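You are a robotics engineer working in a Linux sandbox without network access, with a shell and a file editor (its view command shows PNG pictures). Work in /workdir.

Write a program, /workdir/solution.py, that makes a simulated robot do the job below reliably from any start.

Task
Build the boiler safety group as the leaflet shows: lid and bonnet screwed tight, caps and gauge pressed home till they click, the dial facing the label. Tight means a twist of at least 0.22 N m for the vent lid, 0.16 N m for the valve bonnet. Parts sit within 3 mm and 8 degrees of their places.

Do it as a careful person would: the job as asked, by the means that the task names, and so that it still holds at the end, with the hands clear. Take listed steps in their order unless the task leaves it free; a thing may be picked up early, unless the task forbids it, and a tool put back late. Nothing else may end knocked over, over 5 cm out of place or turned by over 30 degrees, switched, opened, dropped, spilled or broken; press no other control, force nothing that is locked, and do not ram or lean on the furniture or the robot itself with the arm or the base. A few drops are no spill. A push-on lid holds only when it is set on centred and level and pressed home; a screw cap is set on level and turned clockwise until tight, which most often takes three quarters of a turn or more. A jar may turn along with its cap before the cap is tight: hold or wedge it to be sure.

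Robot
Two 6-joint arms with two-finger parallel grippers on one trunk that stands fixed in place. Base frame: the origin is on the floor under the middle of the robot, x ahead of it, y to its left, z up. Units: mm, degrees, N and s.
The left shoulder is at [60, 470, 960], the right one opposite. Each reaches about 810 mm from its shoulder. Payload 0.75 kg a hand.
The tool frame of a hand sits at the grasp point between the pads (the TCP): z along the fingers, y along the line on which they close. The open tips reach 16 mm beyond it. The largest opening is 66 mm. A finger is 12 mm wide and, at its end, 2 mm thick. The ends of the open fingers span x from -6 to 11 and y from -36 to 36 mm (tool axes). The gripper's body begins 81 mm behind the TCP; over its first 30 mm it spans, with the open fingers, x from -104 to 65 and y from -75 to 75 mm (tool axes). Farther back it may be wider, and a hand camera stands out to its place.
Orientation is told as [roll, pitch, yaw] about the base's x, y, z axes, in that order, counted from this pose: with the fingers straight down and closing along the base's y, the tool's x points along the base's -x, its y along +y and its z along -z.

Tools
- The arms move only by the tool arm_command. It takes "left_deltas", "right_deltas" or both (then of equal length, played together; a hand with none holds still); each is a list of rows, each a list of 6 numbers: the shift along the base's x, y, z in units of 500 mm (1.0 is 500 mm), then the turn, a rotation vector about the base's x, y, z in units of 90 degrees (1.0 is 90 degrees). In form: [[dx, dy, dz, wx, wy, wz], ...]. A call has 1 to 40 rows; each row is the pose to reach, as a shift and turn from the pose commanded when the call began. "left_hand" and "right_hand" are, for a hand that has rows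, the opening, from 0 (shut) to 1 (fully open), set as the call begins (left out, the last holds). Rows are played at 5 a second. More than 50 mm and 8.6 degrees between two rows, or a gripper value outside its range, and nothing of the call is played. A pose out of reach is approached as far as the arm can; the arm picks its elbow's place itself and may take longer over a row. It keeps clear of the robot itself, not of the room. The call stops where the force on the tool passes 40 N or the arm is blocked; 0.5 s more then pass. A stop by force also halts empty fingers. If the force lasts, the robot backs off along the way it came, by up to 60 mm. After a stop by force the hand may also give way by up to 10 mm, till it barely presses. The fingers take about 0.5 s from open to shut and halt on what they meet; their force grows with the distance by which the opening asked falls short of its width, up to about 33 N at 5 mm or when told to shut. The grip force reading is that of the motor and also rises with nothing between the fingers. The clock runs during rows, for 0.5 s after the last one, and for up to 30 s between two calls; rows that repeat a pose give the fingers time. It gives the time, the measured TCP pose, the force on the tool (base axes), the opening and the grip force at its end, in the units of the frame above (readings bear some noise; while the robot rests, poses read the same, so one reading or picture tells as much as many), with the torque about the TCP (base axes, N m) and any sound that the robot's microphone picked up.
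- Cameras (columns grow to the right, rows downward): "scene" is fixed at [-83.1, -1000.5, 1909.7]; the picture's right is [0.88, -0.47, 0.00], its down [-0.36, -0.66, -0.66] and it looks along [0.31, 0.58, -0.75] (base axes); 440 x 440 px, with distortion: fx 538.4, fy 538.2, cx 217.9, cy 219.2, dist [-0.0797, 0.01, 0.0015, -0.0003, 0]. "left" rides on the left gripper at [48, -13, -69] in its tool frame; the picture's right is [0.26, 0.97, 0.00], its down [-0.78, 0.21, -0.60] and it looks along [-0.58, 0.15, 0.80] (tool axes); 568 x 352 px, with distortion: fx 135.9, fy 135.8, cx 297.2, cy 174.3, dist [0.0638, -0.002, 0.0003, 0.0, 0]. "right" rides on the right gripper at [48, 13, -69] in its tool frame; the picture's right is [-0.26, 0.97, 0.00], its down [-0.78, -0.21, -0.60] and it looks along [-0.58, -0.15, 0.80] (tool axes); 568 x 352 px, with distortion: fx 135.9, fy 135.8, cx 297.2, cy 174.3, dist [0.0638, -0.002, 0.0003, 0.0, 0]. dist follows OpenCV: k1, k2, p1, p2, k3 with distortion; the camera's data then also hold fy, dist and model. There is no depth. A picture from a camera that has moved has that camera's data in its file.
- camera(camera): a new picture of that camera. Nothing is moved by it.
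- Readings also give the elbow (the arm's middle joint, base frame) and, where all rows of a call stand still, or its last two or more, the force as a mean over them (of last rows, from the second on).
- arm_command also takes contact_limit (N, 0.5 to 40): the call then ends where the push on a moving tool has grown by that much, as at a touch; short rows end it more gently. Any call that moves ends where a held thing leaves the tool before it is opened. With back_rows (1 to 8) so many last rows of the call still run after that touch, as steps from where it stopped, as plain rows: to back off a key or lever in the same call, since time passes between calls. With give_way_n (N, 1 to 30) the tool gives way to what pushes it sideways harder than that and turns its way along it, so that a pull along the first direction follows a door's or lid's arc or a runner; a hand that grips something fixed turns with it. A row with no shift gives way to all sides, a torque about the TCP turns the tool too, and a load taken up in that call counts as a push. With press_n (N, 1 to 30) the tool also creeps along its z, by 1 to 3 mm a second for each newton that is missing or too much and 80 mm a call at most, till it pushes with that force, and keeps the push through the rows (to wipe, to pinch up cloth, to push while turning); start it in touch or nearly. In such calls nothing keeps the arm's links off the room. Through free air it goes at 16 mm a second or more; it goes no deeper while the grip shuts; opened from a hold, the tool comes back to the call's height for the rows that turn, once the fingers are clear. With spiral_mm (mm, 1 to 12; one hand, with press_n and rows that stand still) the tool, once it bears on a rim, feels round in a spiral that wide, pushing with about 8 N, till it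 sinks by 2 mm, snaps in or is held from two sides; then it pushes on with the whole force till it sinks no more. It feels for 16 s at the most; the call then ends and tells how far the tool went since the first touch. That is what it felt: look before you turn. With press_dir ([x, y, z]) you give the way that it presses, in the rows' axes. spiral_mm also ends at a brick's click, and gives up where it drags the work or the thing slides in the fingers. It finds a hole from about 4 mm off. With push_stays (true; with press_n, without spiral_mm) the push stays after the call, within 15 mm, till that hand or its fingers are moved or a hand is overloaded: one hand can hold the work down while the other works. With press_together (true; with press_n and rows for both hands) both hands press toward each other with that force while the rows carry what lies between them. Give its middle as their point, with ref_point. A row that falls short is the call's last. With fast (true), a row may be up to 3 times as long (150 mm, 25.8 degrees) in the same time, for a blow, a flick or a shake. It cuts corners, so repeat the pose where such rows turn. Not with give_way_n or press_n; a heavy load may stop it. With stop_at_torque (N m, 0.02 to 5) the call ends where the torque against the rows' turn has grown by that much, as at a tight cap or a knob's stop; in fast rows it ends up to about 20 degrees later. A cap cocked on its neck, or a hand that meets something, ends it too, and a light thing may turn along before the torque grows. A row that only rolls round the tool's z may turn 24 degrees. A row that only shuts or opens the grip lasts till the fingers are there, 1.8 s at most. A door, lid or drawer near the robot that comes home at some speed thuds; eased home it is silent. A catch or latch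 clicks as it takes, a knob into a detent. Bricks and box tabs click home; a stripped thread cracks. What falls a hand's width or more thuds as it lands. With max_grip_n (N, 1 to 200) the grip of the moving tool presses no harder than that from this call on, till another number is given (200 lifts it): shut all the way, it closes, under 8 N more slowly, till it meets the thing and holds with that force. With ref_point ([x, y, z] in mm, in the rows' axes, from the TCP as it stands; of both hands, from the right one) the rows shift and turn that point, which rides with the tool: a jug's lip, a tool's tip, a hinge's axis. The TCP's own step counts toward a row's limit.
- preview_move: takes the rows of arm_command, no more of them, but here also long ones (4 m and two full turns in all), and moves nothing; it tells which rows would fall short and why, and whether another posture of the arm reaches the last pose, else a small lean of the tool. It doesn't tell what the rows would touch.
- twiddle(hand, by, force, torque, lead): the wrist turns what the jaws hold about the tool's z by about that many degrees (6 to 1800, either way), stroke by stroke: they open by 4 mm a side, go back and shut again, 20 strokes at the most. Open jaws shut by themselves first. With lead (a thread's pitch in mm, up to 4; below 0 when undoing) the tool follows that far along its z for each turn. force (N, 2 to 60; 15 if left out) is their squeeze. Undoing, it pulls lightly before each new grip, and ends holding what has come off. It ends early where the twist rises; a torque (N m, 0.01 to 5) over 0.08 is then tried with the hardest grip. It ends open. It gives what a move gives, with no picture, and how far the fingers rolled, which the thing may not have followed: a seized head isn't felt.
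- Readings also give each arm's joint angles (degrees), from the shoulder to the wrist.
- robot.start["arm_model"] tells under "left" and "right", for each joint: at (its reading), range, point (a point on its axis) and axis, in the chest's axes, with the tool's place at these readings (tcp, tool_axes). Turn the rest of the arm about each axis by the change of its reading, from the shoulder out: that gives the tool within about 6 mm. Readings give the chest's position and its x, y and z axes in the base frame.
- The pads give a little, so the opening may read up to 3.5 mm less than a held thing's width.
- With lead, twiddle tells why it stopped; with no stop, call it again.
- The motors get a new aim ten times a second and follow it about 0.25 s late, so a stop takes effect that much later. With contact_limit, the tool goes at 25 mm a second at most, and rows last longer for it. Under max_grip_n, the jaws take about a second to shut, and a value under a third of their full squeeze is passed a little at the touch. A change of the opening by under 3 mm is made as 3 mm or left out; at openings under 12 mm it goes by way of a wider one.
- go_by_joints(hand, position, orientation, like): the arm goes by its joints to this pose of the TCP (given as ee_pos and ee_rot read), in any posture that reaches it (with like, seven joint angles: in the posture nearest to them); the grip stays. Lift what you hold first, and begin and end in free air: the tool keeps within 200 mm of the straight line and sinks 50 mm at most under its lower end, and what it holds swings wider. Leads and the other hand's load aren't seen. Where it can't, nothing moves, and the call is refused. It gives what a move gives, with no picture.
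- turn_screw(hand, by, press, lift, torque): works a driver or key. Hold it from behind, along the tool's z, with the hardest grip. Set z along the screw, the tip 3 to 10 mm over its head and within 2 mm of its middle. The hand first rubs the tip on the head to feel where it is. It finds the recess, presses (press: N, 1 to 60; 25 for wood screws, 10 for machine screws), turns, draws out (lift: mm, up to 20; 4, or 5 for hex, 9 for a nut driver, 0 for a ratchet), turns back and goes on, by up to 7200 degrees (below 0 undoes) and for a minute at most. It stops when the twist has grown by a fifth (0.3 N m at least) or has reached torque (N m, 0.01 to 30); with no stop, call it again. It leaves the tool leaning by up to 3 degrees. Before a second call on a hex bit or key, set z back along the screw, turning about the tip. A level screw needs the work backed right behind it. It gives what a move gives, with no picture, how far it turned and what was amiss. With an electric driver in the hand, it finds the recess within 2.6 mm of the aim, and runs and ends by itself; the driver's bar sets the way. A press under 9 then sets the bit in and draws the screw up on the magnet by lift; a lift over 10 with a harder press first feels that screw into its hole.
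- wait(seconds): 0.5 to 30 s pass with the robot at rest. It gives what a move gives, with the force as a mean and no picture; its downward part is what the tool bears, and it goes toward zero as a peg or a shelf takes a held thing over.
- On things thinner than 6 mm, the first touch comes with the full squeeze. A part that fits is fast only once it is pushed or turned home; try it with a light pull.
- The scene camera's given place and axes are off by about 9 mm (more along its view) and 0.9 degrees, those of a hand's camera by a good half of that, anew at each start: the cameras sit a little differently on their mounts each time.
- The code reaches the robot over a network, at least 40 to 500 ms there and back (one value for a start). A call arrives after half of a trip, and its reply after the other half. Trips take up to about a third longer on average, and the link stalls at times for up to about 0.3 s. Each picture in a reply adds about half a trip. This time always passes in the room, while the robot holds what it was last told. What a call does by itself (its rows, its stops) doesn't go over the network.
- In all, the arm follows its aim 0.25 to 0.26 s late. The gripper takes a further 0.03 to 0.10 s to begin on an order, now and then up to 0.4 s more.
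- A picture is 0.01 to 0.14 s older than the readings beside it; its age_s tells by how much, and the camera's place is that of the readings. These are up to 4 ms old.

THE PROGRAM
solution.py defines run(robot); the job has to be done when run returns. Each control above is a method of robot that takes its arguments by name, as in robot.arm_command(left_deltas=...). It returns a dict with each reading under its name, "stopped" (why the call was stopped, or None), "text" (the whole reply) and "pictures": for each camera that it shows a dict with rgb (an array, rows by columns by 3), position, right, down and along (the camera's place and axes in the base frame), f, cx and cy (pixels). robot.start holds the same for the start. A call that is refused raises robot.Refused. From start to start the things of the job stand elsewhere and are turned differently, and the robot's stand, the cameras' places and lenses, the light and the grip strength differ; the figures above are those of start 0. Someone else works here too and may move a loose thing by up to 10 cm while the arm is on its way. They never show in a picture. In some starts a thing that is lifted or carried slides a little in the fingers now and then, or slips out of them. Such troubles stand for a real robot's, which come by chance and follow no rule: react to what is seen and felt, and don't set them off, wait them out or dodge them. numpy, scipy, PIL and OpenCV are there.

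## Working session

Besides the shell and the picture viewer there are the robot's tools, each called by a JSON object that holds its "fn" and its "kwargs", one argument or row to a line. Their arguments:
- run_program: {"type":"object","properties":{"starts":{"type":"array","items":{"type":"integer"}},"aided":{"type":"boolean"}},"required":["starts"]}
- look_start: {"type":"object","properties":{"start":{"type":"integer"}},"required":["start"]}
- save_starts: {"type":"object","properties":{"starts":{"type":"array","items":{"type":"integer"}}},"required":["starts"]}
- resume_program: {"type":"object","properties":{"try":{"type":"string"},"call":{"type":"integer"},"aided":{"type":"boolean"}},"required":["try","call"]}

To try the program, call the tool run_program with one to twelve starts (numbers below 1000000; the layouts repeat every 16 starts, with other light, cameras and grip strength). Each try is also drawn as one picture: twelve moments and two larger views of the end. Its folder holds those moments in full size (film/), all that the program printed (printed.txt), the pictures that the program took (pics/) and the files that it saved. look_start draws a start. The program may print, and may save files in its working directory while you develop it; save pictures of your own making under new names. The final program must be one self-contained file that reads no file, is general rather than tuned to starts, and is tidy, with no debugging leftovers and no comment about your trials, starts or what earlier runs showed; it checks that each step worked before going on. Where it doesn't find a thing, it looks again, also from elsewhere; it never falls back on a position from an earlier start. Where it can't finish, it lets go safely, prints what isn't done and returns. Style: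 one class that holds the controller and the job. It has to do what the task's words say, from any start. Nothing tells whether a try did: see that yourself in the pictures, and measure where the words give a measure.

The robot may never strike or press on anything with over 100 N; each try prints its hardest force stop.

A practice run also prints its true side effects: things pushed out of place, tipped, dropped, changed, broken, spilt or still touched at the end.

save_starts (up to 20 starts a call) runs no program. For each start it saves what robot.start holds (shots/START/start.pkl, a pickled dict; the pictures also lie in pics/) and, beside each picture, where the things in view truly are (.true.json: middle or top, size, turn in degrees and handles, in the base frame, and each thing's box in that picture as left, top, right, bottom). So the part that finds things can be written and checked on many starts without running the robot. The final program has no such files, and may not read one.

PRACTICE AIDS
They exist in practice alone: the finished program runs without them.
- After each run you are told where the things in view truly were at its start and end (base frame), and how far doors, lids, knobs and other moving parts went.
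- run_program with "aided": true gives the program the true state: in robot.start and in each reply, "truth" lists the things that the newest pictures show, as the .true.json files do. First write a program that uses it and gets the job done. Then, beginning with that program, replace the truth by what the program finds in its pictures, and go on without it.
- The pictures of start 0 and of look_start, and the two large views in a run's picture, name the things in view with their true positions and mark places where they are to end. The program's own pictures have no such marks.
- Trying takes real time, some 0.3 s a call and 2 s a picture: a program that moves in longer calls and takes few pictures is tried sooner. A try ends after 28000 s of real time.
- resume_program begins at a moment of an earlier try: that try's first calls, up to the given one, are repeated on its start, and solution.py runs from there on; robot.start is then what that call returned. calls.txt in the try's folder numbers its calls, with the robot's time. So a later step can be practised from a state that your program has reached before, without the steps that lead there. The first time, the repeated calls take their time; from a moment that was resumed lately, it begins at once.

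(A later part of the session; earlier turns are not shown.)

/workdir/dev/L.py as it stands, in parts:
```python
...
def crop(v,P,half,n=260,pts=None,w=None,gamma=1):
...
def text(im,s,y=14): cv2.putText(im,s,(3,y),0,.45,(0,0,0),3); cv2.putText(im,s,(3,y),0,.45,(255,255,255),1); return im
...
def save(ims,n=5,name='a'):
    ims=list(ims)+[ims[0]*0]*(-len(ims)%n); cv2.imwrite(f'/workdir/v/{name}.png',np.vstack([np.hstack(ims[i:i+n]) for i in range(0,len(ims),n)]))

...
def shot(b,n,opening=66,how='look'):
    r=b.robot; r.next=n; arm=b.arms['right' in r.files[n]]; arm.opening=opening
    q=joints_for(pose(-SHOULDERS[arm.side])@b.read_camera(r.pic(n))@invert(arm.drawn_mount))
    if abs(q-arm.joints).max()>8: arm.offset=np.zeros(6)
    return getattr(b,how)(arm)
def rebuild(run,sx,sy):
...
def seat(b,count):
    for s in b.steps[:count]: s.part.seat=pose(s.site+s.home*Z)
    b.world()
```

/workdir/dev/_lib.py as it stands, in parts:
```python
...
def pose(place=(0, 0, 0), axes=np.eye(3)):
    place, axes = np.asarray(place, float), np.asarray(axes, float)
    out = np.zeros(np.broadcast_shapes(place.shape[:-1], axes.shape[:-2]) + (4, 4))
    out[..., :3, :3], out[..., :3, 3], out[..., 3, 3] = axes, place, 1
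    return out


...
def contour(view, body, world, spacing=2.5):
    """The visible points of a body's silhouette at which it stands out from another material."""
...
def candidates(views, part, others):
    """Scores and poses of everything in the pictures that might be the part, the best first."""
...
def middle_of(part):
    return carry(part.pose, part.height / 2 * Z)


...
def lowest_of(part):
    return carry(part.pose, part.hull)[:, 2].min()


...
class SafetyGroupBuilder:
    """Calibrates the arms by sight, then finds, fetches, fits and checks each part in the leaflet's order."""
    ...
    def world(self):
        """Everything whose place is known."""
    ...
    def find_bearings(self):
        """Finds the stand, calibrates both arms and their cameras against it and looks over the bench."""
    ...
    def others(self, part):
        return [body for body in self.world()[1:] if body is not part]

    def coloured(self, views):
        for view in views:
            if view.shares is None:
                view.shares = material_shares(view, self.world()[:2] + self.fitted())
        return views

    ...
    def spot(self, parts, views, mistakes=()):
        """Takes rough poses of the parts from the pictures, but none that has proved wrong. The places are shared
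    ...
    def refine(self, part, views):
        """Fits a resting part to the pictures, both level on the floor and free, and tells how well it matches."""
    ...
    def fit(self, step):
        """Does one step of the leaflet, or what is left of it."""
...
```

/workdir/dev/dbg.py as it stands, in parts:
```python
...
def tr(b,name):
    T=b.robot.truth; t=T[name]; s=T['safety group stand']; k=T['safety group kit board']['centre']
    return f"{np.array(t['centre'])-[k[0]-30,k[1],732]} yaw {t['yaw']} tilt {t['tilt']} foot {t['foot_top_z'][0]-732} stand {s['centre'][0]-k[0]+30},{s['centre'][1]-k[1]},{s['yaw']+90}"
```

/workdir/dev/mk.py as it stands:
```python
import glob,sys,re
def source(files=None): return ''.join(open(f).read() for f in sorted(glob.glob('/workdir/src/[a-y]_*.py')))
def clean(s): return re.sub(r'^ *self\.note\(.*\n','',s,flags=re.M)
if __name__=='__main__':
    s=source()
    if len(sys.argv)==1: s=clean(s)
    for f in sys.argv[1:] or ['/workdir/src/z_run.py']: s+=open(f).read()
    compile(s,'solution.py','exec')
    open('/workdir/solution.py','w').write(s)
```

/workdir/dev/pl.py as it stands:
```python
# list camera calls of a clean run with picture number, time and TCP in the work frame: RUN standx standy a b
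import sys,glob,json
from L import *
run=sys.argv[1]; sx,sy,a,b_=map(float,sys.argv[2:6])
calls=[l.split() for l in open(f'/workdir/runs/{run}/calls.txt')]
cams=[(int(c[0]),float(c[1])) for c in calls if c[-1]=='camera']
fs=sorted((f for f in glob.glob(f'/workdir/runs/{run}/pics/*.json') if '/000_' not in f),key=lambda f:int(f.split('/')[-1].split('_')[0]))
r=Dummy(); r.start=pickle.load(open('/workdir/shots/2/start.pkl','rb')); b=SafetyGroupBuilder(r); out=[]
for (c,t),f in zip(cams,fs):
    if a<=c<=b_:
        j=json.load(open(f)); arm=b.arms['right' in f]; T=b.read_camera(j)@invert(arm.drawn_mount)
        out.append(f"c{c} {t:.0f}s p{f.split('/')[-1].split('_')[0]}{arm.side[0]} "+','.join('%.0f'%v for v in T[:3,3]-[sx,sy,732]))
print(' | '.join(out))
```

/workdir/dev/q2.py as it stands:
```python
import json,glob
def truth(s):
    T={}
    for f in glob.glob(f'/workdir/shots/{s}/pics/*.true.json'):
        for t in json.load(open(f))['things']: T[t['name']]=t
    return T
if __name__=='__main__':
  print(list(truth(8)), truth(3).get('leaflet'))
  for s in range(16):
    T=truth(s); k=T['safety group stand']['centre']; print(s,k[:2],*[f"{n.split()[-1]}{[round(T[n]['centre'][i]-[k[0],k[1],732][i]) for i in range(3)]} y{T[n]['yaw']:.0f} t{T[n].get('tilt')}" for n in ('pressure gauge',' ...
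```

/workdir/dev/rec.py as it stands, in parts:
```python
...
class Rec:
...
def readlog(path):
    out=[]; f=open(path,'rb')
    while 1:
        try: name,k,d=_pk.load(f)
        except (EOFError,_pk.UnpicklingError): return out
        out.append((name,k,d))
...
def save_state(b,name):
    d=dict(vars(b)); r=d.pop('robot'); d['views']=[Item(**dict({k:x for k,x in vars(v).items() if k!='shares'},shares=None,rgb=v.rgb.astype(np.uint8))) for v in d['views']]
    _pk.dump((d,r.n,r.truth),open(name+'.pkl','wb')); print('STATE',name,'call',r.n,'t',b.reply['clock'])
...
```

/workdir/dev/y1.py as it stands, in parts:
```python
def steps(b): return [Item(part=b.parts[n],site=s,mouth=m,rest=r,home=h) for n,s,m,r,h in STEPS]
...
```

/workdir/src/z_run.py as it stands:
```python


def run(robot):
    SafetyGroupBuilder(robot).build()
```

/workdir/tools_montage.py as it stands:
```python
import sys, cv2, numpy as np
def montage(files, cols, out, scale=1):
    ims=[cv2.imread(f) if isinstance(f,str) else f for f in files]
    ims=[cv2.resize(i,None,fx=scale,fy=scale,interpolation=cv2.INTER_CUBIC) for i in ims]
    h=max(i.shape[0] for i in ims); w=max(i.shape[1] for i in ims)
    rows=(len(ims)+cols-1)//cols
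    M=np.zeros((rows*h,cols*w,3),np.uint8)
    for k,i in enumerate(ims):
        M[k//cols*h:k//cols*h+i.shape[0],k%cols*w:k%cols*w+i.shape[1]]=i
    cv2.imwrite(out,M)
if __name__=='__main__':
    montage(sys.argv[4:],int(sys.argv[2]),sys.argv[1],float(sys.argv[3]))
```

View /workdir/runs/055_start221/film.png

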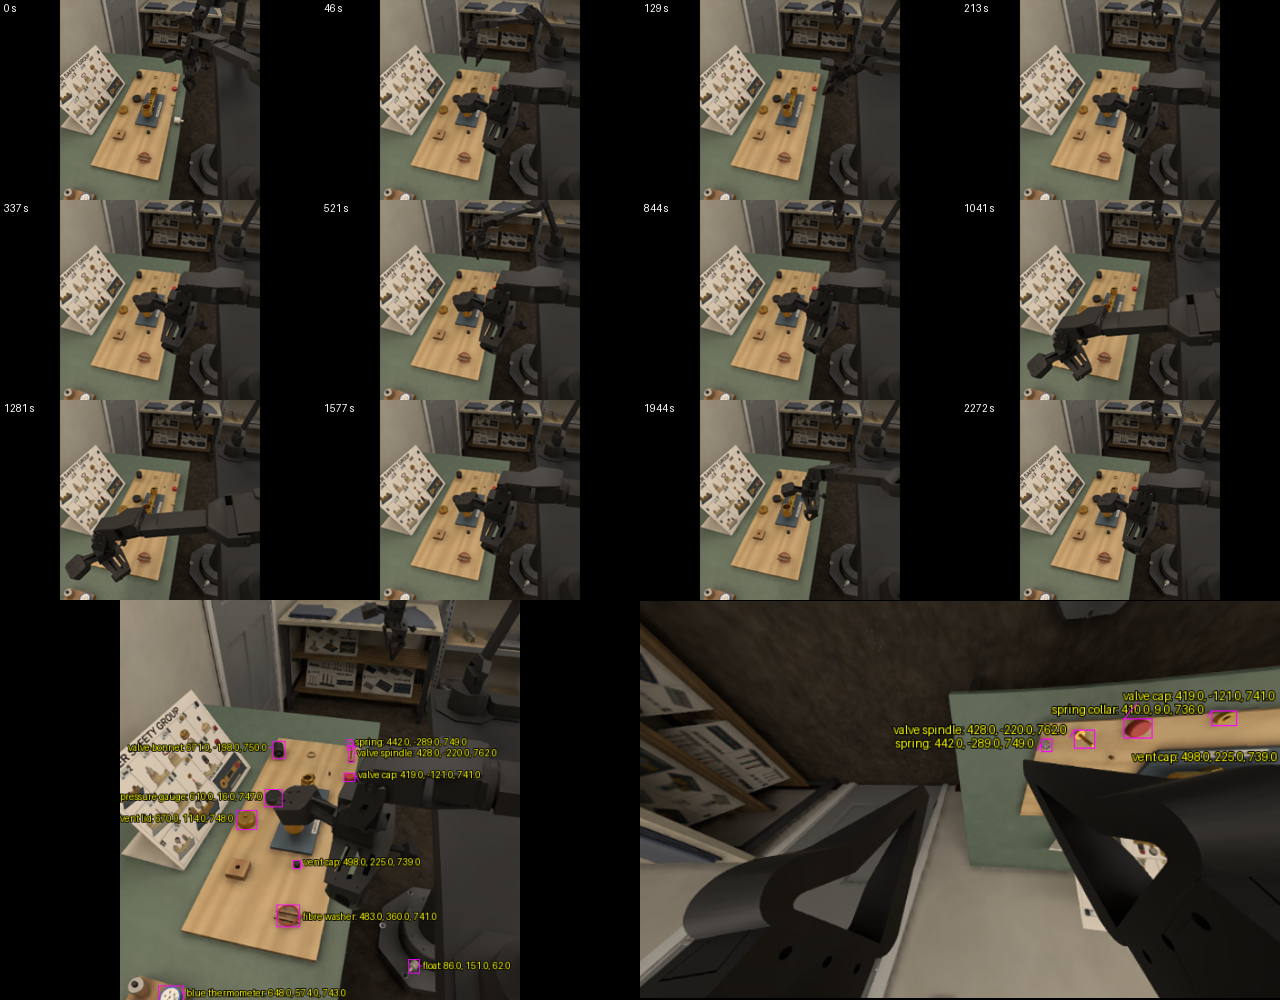

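```bash
cd /workdir/dev; ls ../runs/055_start221/film ../runs/055_start221/pics | head -70 | tr '\n' ' '; cat pm.py; cat y6.py; cat dbg.py; cat rec.py; cat ../runs/055_start221/printed.txt | head
```

```text
../runs/055_start221/film: 00_0s.png 01_46s.png 02_129s.png 03_213s.png 04_337s.png 05_521s.png 06_844s.png 07_1041s.png 08_1281s.png 09_1577s.png 10_1944s.png 11_2272s.png  ../runs/055_start221/pics: 000_left.json 000_left.png 000_right.json 000_right.png 000_scene.json 000_scene.png 006_left.json 006_left.png 008_left.json 008_left.png 011_left.json 011_left.png 013_left.json 013_left.png 016_left.json 016_left.png 018_left.json 018_left.png 021_left.json 021_left.png 023_left.json 023_left.png 026_left.json 026_left.png 030_right.json 030_right.png 032_right.json 032_right.png 035_right.json 035_right.png 037_right.json 037_right.png 040_right.json 040_right.png 042_right.json 042_right.png 045_right.json 045_right.png 047_right.json 047_right.png 050_right.json 050_right.png 054_left.json 054_left.png 056_left.json 056_left.png 059_left.json 059_left.png 062_left.json 062_left.png 077_left.json 077_left.png 080_left.json 080_left.png 082_left.json import sys,glob,cv2,numpy as np
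ims=[]
for a in sys.argv[1:]:
    run,ns=a.split(':')
    for n in ns.split(','):
        for f in sorted(glob.glob(f'/workdir/runs/{run}/pics/{int(n):03d}_*.png')):
            im=cv2.rotate(cv2.imread(f),cv2.ROTATE_180)[:352,:568].copy(); cv2.putText(im,run[-3:]+' '+f.split('/')[-1][:-4],(4,16),0,.55,(0,255,255),2); ims.append(im)
n=3; ims+=[ims[0]*0]*(-len(ims)%n); cv2.imwrite('/workdir/v/a.png',np.vstack([np.hstack(ims[i:i+n]) for i in range(0,len(ims),n)]))

def run(robot):
    r=Rec(robot); b=SafetyGroupBuilder(r); fit=b.fit; t0=_tm.process_time(); log=[]
    def f(step):
        fit(step); b.views=b.views[-2:]; k=b.steps.index(step)+1; _save(b,'s%d'%k); log.append('%d:%d@%.0f'%(k,r.n,b.reply['clock']))
    def _save(b,name):
        d={k:v for k,v in vars(b).items() if k!='robot' and not callable(v)}; d['views']=[Item(**dict(vars(v),shares=None,rgb=v.rgb.astype(np.uint8))) for v in d['views']]
        keep={p.name:p.grips for p in b.parts.values()}
        for p in b.parts.values(): p.grips=None
        _pk.dump((d,r.n,r.truth),open(name+'.pkl','wb'))
        for p in b.parts.values(): p.grips=keep[p.name]
    def g(step):
        if not log: _save(b,'s0'); log.append('0:%d@%.0f'%(r.n,b.reply['clock']))
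        if r.n>1300: raise RuntimeError('too long')
        f(step)
    b.fit=g
    if 'hook' in globals(): hook(b)
    try: b.build()
    except Exception: _tb.print_exc(limit=-4,file=open('error.txt','w')); print('EXCEPTION',open('error.txt').read()[-200:])
    print(*log,'cpu %.0f'%(_tm.process_time()-t0))

def _fmt(a):
    if isinstance(a,np.ndarray): return '['+' '.join('%.1f'%v for v in a.ravel())+']'
    if isinstance(a,(tuple,list)): return '('+' '.join(map(_fmt,a))+')'
    if isinstance(a,float): return '%.4g'%a
    return str(a)
def _shot(b,v,part,name,half=50):
    P=carry(part.pose,part.height/2*Z); e=v.camera[:3,3]; z=unit(P-e); x=unit(np.cross(z,Z)); y=np.cross(z,x); D=np.linalg.norm(P-e); n=300
    g=np.linspace(-half,half,n); im=sample(v.rgb.astype(np.uint8),project(v,P+g[None,:,None]*x+g[:,None,None]*y),cv2.INTER_CUBIC,0)[...,::-1].copy()
    w=[BOARD,b.stand]+[p for p in b.parts.values() if p.pose is not None]
    for body,c in ((part,(255,0,255)),(b.stand,(255,255,0))):
        r=contour(v,body,w,3).point-e; u=np.c_[r@x,r@y]/(r@z)[:,None]*D
        for a in (u+half)/(2*half)*(n-1):
            if abs(a).max()<5000: cv2.circle(im,tuple(np.round(a*8).astype(int)),6,c,-1,cv2.LINE_AA,3)
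    for th,c in ((3,(0,0,0)),(1,(255,255,255))): cv2.putText(im,name,(3,14),0,.45,c,th)
    b.robot.shots=getattr(b.robot,'__dict__').get('shots',0)+1
    cv2.imwrite('dbg_%04d_%03d.png'%(b.robot.n,b.robot.shots),im)
def _truth(b,part):
    T=b.robot.truth
    if part is None or part.name not in T or part.pose is None: return ''
    t=T[part.name]; k=T['safety group kit board']['centre']; f=part.pose if part.grip is None else [b.tool(a)@part.grip for a in b.arms if a.load is part][0]
    h=carry(f,part.hull); m=(h.max(0)+h.min(0))/2; c=np.array(t['centre'])-[k[0]-30,k[1],732]
    return ' |T '+_fmt(c)+' err '+_fmt(m-c)+' foot %.1f tilt %s/%.0f'%(t['foot_top_z'][0]-732,t['tilt'],angle_between(f[:3,2],Z))
def _note(self,tag,part,*a,views=()):
    with open('notes.txt','a') as f: print(self.robot.n,'%.0f'%self.reply['clock'],tag,part.name.split()[-1] if part else '',*map(_fmt,a),_truth(self,part),*[l for l in self.reply['text'].split('\n') if l.startswith(('heard','stopped'))],file=f)
    if views:
        V=[Item(**dict(vars(v),shares=None,rgb=cv2.imencode('.png',v.rgb.astype(np.uint8))[1],hidden=cv2.imencode('.png',v.hidden)[1],arm=None,side=v.arm.side,mount=v.arm.mount)) for v in views]
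        _pk.dump(dict(n=self.robot.n,tag=tag,name=part.name,views=V,poses={n:p.pose for n,p in self.parts.items()},seated=[p.name for p in self.fitted()],grip=part.grip,stand=self.stand.pose,tools={a.side:self.tool(a) for a in self.arms},truth=dict(self.robot.truth)),open('views.pkl','ab'))
    for v in views: _shot(self,v,part,f'{self.robot.n} {tag} {part.name}')
SafetyGroupBuilder.note=_note
def extra(b): return [l for l in b.reply['text'].split('\n') if not l.startswith(('left','right','chest','clock'))]
def fresh(b):
    new={p.name:p for p in make_parts()}
    for n,p in b.parts.items():
        for k in ('solids','grips','hull','size','squeeze','tilts','area','height','waist'): setattr(p,k,getattr(new[n],k))
        for k,v in vars(new[n]).items(): vars(p).setdefault(k,v)
    return b
def resumed(robot,path):
    r=Rec(robot); b=fresh(load_state(SafetyGroupBuilder,r,'/workdir/runs/'+path+'.pkl')); vars(b).setdefault("failed_grips",[]); b.read(robot.start); b.stand.solids=STAND.solids
    new=[Item(part=b.parts[n],site=s,mouth=m,rest=r,home=h,twist=TWISTS.get(n),pushed=n in PUSH_FITS) for n,s,m,r,h in STEPS]
    old=getattr(b,'steps',[Item(reached=False,clicked=False,turned=0,done=False) for _ in new]); b.steps=[Item(**dict(vars(o),**vars(n))) for o,n in zip(old,new)]
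    return b
def tr(b,name):
    T=b.robot.truth; t=T[name]; s=T['safety group stand']; k=T['safety group kit board']['centre']
    return f"{np.array(t['centre'])-[k[0]-30,k[1],732]} yaw {t['yaw']} tilt {t['tilt']} foot {t['foot_top_z'][0]-732} stand {s['centre'][0]-k[0]+30},{s['centre'][1]-k[1]},{s['yaw']+90}"
import pickle as _pk, os as _os, time as _tm, traceback as _tb
np.set_printoptions(precision=2,suppress=True,linewidth=200)
class Rec:
    def __init__(s,robot):
        s.r=robot; s.start=robot.start; s.Refused=robot.Refused; s.n=0; s.f=open('log.pkl','wb'); s.truth={}; s.keep('start',{},robot.start)
    def keep(s,name,k,r):
        for t in r.get('truth',[]): s.truth[t['name']]=t
        d=dict(r); d['pictures']={h:dict(p,rgb=cv2.imencode('.png',p['rgb'])[1]) for h,p in r.get('pictures',{}).items()}
        _pk.dump((name,k,d),s.f); s.f.flush()
    def __getattr__(s,name):
        def call(**k):
            r=getattr(s.r,name)(**k); s.n+=1; s.keep(name,k,r); return r
        return call
def readlog(path):
    out=[]; f=open(path,'rb')
    while 1:
        try: name,k,d=_pk.load(f)
        except (EOFError,_pk.UnpicklingError): return out
        out.append((name,k,d))
def unpack(d): return dict(d,pictures={h:dict(p,rgb=cv2.imdecode(p['rgb'],1)) for h,p in d['pictures'].items()})
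class Replay:
    class Refused(Exception): pass
    def __init__(s,path,n=0):
        s.log=readlog(path); s.start=unpack(s.log[0][2]); s.n=n; s.truth={}
        for _,_,d in s.log[:n+1]:
            for t in d.get('truth',[]): s.truth[t['name']]=t
    def __getattr__(s,name):
        def call(**k):
            s.n+=1
            if s.n>=len(s.log) or s.log[s.n][0]!=name: raise StopIteration(f'replay ends at {s.n}: wants {name}')
            r=unpack(s.log[s.n][2])
            for t in r.get('truth',[]): s.truth[t['name']]=t
            return r
        return call
def save_state(b,name):
    d=dict(vars(b)); r=d.pop('robot'); d['views']=[Item(**dict({k:x for k,x in vars(v).items() if k!='shares'},shares=None,rgb=v.rgb.astype(np.uint8))) for v in d['views']]
    _pk.dump((d,r.n,r.truth),open(name+'.pkl','wb')); print('STATE',name,'call',r.n,'t',b.reply['clock'])
def load_state(cls,robot,path):
    d,n,truth=_pk.load(open(path,'rb')); b=cls.__new__(cls); b.__dict__.update(d); b.robot=robot; robot.n=n; robot.truth.update(truth)
    for v in b.views: v.rgb=v.rgb.astype(np.float32)
    return b
Trouble: the float slipped out of the fingers.
Trouble: the float is nowhere to be seen.
Trouble: the float is nowhere to be seen.
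Trouble: the float is nowhere to be seen.
Trouble: the float is nowhere to be seen.
Trouble: the float is nowhere to be seen.
Trouble: the float is nowhere to be seen.
Trouble: the float is nowhere to be seen.
Trouble: the float is nowhere to be seen.
Trouble: the float is nowhere to be seen.
```

```bash
cd /workdir/dev; cat > z19.py <<'E'

def run(robot):
    r=Rec(robot); b=SafetyGroupBuilder(r)
    b.find_bearings(); b.spot(b.parts.values(), b.views); b.views=b.views[-2:]; save_state(b,'s0')
    try:
        b.fit(b.steps[0]); print('float done')
    except Trouble as t:
        print('Trouble',t, tr(b,'float'))
        for name,k,d in readlog('log.pkl')[-5:]:
            print(name,{a:(np.shape(v) if 'deltas' in a else v) for a,v in k.items()}, np.array(d['left_ee_pos'])-b.layout[:3], d['left_ee_rot'], d['left_gripper_width'], d['left_finger_force'], [l for l in d['text'].split('\n') if l.startswith(('heard','stopped'))])
E
python mk.py rec.py dbg.py z19.py; python pm.py 055_start221:54,56,59,62,77,80
```

```text
(no output)
```

{"fn": "run_program", "kwargs": {
  "starts": [221],
  "aided": true
}}

```text
start 221: the program ran to its end; ended at 165 s after 81 calls; force stops 0; side effects: none; picture: runs/056_start221/film.png
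truly, at the start (base frame, mm): float middle [361.0, 120.0, 736.0], turned -89.0 degrees; fibre washer middle [483.0, 360.0, 741.0], turned -90.0 degrees; valve spindle middle [428.0, -220.0, 762.0], turned 153.0 degrees; spring middle [442.0, -289.0, 749.0], turned -1.0 degrees; spring collar middle [410.0, 9.0, 736.0], turned -140.0 degrees; vent lid middle [670.0, 114.0, 748.0], turned -29.0 degrees; vent cap middle [498.0, 225.0, 739.0], turned 101.0 degrees; valve bonnet middle [671.0, -198.0, 750.0], turned 110.0 degrees; valve cap middle [419.0, -121.0, 741.0], turned -64.0 degrees; pressure gauge middle [610.0, 16.0, 747.0], turned 93.0 degrees; safety group stand middle [523.0, 70.0, 782.0], turned -90.0 degrees; safety group kit board middle [553.0, 70.0, 735.0], turned -90.0 degrees
truly, at the end (base frame, mm): float middle [523.0, 145.0, 816.0], turned 70.0 degrees; fibre washer middle [483.0, 360.0, 741.0], turned -90.0 degrees; valve spindle middle [428.0, -220.0, 762.0], turned 152.0 degrees; spring middle [442.0, -289.0, 749.0], turned -1.0 degrees; spring collar middle [410.0, 9.0, 736.0], turned -140.0 degrees; vent lid middle [670.0, 114.0, 748.0], turned -29.0 degrees; vent cap middle [498.0, 225.0, 739.0], turned 101.0 degrees; valve bonnet middle [655.0, -204.0, 750.0], turned -165.0 degrees; valve cap middle [419.0, -121.0, 741.0], turned -64.0 degrees; pressure gauge middle [610.0, 16.0, 747.0], turned 93.0 degrees; safety group stand middle [523.0, 70.0, 782.0], turned -90.0 degrees; safety group kit board middle [553.0, 70.0, 735.0], turned -90.0 degrees; leaflet middle [855.0, 79.0, 853.0], turned -93.0 degrees
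STATE s0 call 40 t 68.5
float done
```

View /workdir/v/a.png

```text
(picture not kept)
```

```bash
cd /workdir/dev; cat ../runs/056_start221/notes.txt | cut -c1-220; python pl.py 055_start222 473 70 75 420
```

```text
46 109 find float (0.79 0.79 0.79 0.79 0.44)  |T [-162.0 50.0 4.0] err [-0.7 1.1 0.3] foot -15.0 tilt 90/90
48 116 take float left w 11.6 cost 17 lean 40 True score 0.80 [0.4 0.1 0.5]  |T [-162.0 50.0 4.0] err [-0.3 1.2 0.6] foot -15.0 tilt 90/90
55 126 shut float [-0.1 0.8 -0.5] [0.3 -0.9 0.0] 10.7  |T [-159.0 50.0 4.0] err [-3.3 1.2 0.6] foot -15.0 tilt 91/90
60 136 load float ([-2.1 -0.4 0.9 -0.5] 0.31 111) ([-3.9 0.2 3.0 -1.2] 0.36 112)  |T [4.0 76.0 142.0] err [-0.5 0.6 3.5] foot 118.0 tilt 0/0
63 139 load float ([-1.2 0.2 1.4 0.2] 0.37 113) ([-1.3 0.2 1.6 0.2] 0.38 111)  |T [1.0 73.0 132.0] err [-0.7 0.9 1.4] foot 108.0 tilt 0/0
66 143 aimed float [0.2 -0.1 106.5] 68  |T [2.0 75.0 129.0] err [-1.8 -0.1 1.5] foot 105.0 tilt 0/0
67 145 lower float 93.5 [1.4 -2.8 101.5] [-5.0 4.0 10.0]  |T [3.0 74.0 124.0] err [-1.5 -1.6 1.5] foot 99.0 tilt 2/1
70 146 load float ([-0.6 0.7 -0.9 -1.3] 0.5 117) ([-3.2 1.1 1.4 -5.4] 0.41 118)  |T [0.0 76.0 127.0] err [-0.2 1.7 0.7] foot 102.0 tilt 3/2
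74 151 aimed float [-0.4 0.3 103.3] 68  |T [3.0 76.0 126.0] err [-2.0 -0.1 1.1] foot 101.0 tilt 2/1
75 153 lower float 93.5 [-0.6 -1.1 100.3] [-3.0 2.0 8.0]  |T [2.0 75.0 123.0] err [-1.1 -0.2 1.2] foot 99.0 tilt 1/0
76 160 spiral float [-2.1 -1.8 61.6] [-1.0 1.0 3.0]  |T [1.0 75.0 84.0] err [-1.7 -0.5 1.4] foot 60.0 tilt 1/2 stopped in row 3 (left hand): it sank and bears again, or is held from two sides; the commanded pose is now t
81 164 seat float (60.4 0.62 64) (60.6 0.62 65) (60.9 0.62 67) (61.2 0.61 69) [-0.5 0.7 0.4 0.5 -2.5 -0.0]  |T [0.0 75.0 84.0] err [0.2 1.5 0.1] foot 60.0 tilt 0/3
c76 156s p095l -53,306,103 | c78 163s p097l -37,289,63 | c85 178s p106l 1,75,141 | c86 178s p107r 26,-53,183 | c88 180s p109l 2,75,125 | c89 180s p110r 26,-54,183 | c99 198s p121l 3,77,155 | c100 198s p122r 26,-54,180 | c106 209s p129l 3,106,156 | c108 212s p131l -33,85,158 | c110 216s p134l 10,79,176 | c112 219s p136l -2,88,180 | c114 223s p138l 5,77,150 | c121 238s p146l 0,72,145 | c122 238s p147r 25,-55,183 | c124 240s p150l -1,74,127 | c125 240s p151r 25,-55,183 | c133 256s p160l -4,74,150 | c134 256s p161r 26,-56,180 | c137 263s p164l 142,334,103 | c139 267s p166l 129,343,105 | c141 272s p169l 128,333,63 | c150 289s p179l 1,74,151 | c151 289s p180r 24,-55,181 | c153 291s p182l 3,75,130 | c154 291s p183r 25,-55,181 | c161 299s p190l 2,77,128 | c162 300s p191r 25,-55,179 | c169 321s p200l 5,73,171 | c170 321s p201r 26,-55,178 | c173 328s p204l -2,79,153 | c261 527s p301l 4,106,190 | c263 530s p303l -32,85,189 | c265 534s p305l -100,434,113 | c267 538s p307l -112,414,114 | c269 548s p309l -96,415,51 | c279 565s p320l -104,431,111 | c281 569s p322l -112,411,112 | c283 574s p324l -96,417,47 | c288 584s p329l -93,433,113 | c290 588s p332l -111,419,115 | c292 593s p334l -19,430,112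 | c294 596s p336l -33,410,115 | c296 601s p338l -17,415,47 | c305 619s p347l -1,76,166 | c306 619s p349r 3,-50,216 | c308 621s p351l -0,76,151 | c309 622s p352r 3,-49,216 | c315 629s p358l -2,76,145 | c316 629s p359r 3,-48,216 | c324 655s p368l -2,76,150 | c325 656s p369r 4,-49,214 | c335 683s p379l 1,76,151 | c336 683s p380r 4,-49,214 | c344 708s p389l 1,74,152 | c345 709s p390r 4,-49,214 | c353 726s p399l -1,75,151 | c354 726s p400r 4,-49,214 | c364 753s p410l 1,75,153 | c365 754s p411r 4,-49,214 | c374 772s p421l -0,75,152 | c375 772s p422r 4,-49,214 | c384 794s p431l 2,75,152 | c385 794s p432r 4,-49,214 | c394 812s p442l -2,75,151 | c395 813s p443r 4,-49,214 | c404 839s p452l -14,67,154 | c405 840s p453r 4,-49,214 | c417 866s p466l -52,187,45
```

```bash
cd /workdir/dev; cat pc.py; python pl.py 055_start222 473 70 405 520; timeout 300 python pc.py 055_start222 473,145,865 35 347,349,351,352,358,359,368,369,379,380,389,390,431,432,452,453
```

```text
# crops round a base-frame point from a run's pictures: RUN x y z half n1,n2..
import sys,glob,json,cv2,numpy as np
ims=[]; a=sys.argv[1:]
while a:
    run,P,half,ns=a[0],np.array(a[1].split(','),float),float(a[2]),a[3]; a=a[4:]
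    for n in ns.split(','):
        for f in sorted(glob.glob(f'/workdir/runs/{run}/pics/{int(n):03d}_*.png')):
            j=json.load(open(f[:-3]+'json')); im=cv2.imread(f); e=np.array(j['position']); R=np.array([j['right'],j['down'],j['along']])
            z=P-e; z/=np.linalg.norm(z); x=np.cross(z,[0,0,1.]); x/=np.linalg.norm(x); y=np.cross(z,x); g=np.linspace(-half,half,280)
            L=(P+g[None,:,None]*x+g[:,None,None]*y-e)@R.T; u=L[...,:2]/np.maximum(L[...,2:],1); r2=(u**2).sum(-1,keepdims=True); k=j['dist']
            px=(u*(1+k[0]*r2+k[1]*r2**2)*[j['f'],j['fy']]+[j['cx'],j['cy']]).astype(np.float32)
            c=cv2.remap(im,px,None,cv2.INTER_CUBIC); cv2.putText(c,run[-3:]+' '+f.split('/')[-1][:-4],(4,16),0,.5,(0,255,255),2); ims.append(c)
n=6; ims+=[ims[0]*0]*(-len(ims)%n); cv2.imwrite('/workdir/v/a.png',np.vstack([np.hstack(ims[i:i+n]) for i in range(0,len(ims),n)]))
c405 840s p453r 4,-49,214 | c417 866s p466l -52,187,45 | c423 876s p472l -36,187,102 | c425 880s p474l -49,208,101 | c427 884s p476l -80,200,110 | c429 888s p478l -82,189,109 | c431 891s p480l -59,188,65 | c439 908s p489l -2,90,161 | c440 908s p490r -88,44,227 | c442 910s p492l -4,91,146 | c443 910s p493r -88,44,227 | c452 922s p502l -4,91,169 | c453 922s p503r -87,44,226 | c456 931s p506l -107,19,111 | c458 935s p508l -110,36,112 | c460 938s p510l -79,-8,103 | c462 946s p512l -108,23,91 | c470 962s p521l 2,-78,165 | c471 962s p522r -52,-182,198 | c473 964s p524l 1,-80,148 | c474 964s p525r -52,-182,197 | c484 977s p535l 3,-79,158 | c485 978s p536r -53,-183,195 | c488 985s p539r -74,-186,108 | c490 988s p541r -74,-168,104 | c492 996s p543r -85,-173,72 | c501 1014s p553r 1,-68,181 | c502 1014s p554l -31,33,243 | c504 1016s p556r -1,-68,165 | c505 1016s p557l -31,33,243 | c517 1032s p569r -1,-69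,152 | c518 1033s p570l -30,32,243
```

View /workdir/v/a.png

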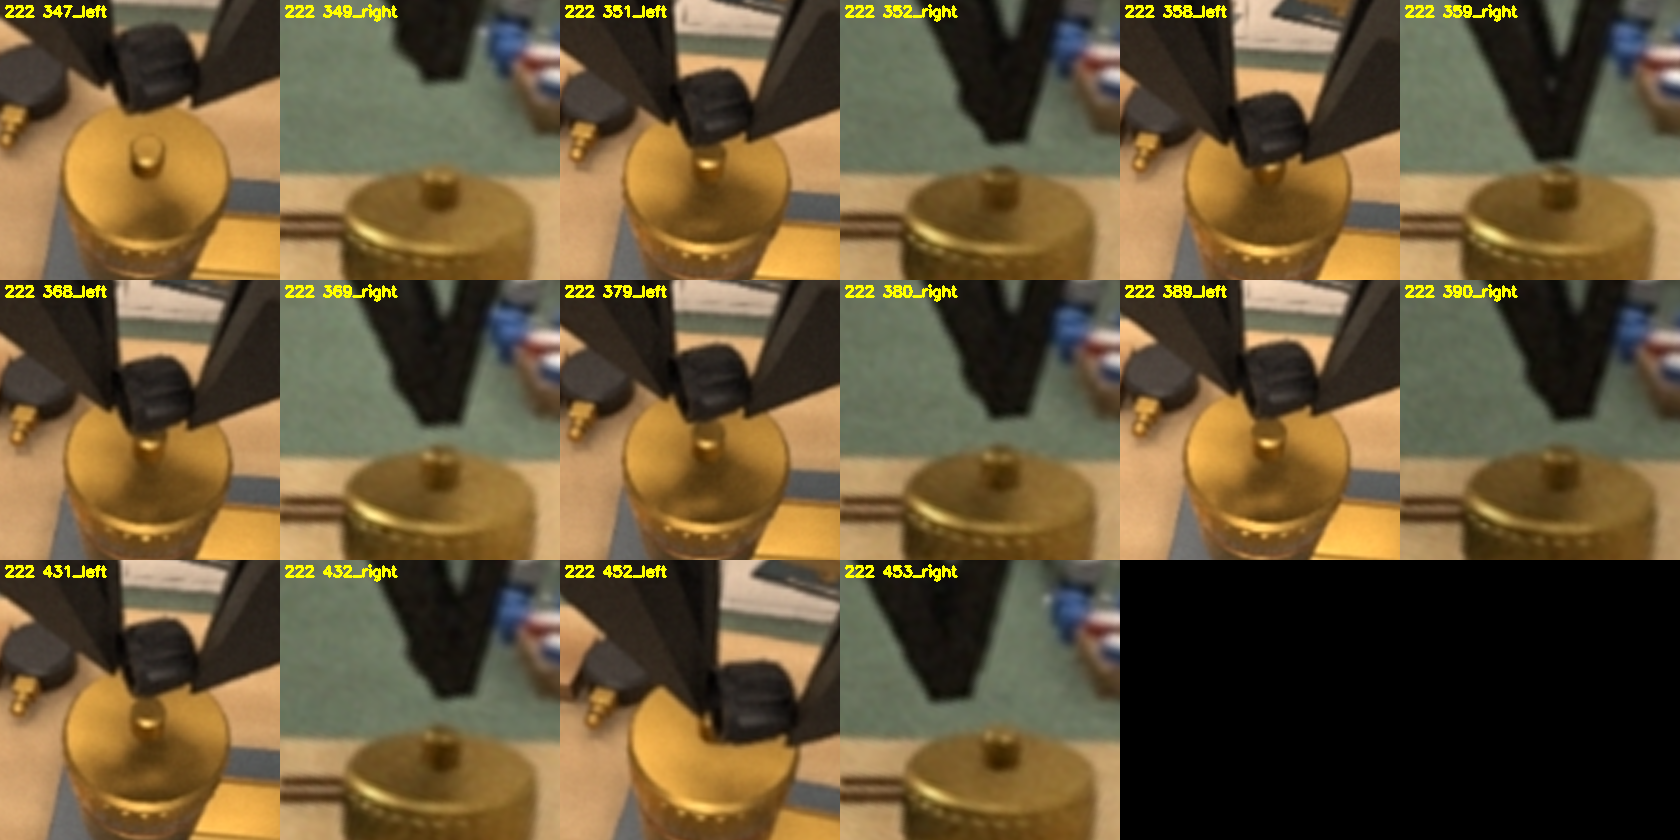

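```bash
cd /workdir/dev; cat > z20.py <<'E'
from L import *
b=rebuild('055_start222',473,70); seat(b,3); g=b.parts['vent cap']; ims=[]
for ns,P in (((305,307),[-94,414,-4]),((320,322),[-94,414,-4]),((334,336),[-15,414,-4]),((476,478),[-52,187,8])):
    P=np.array(P,float); views=b.coloured([shot(b,n) for n in ns]); g.pose=None
    c=candidates(views,g,b.others(g)); print(ns)
    found=[]
    for s,g.pose in c[:4]:
        sc=b.refine(g,views); found.append((sc,g.pose)); print('  ',round(s,2),round(sc,2),middle_of(g),g.pose[:3,2],round(lowest_of(g),1))
    if found: g.pose=max(found,key=lambda p:p[0]+.03*(abs(p[1][2,2])>.97))[1]; P=middle_of(g)
    ims+=[text(crop(v,P,22,380,contour(v,g,b.world(),1.5).point if found else None,gamma=.6),str(n)) for v,n in zip(views,ns)]
save(ims,4)
E
timeout 500 python z20.py
```

```text
(305, 307)
   0.45 0.57 [-95.01 416.03  -3.85] [0.1  0.99 0.  ] -12.1
   0.44 0.56 [-95.11 415.24  -6.05] [-0.12  0.19  0.97] -15.2
(320, 322)
   0.49 0.59 [-92.26 416.66  -7.29] [-0.23 -0.97  0.06] -16.0
   0.46 0.63 [-92.29 416.84  -7.9 ] [-0.11  0.09  0.99] -16.4
(334, 336)
   0.48 0.61 [-13.   411.73  -3.93] [-0.48 -0.88 -0.  ] -12.1
   0.46 0.6 [-12.93 411.95  -5.19] [-0.06  0.14  0.99] -13.8
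(476, 478)
   0.65 0.59 [-50.08 193.53   7.39] [ 0. -0.  1.] -0.1
   0.62 0.72 [-51.93 193.28   7.98] [-0.97 -0.23  0.  ] -0.2
   -0.03 0.04 [-41.62 120.56   7.46] [0. 0. 1.] -0.0
   -0.03 0.04 [-41.44 125.39   6.38] [-0.47 -0.88 -0.04] -2.0
```

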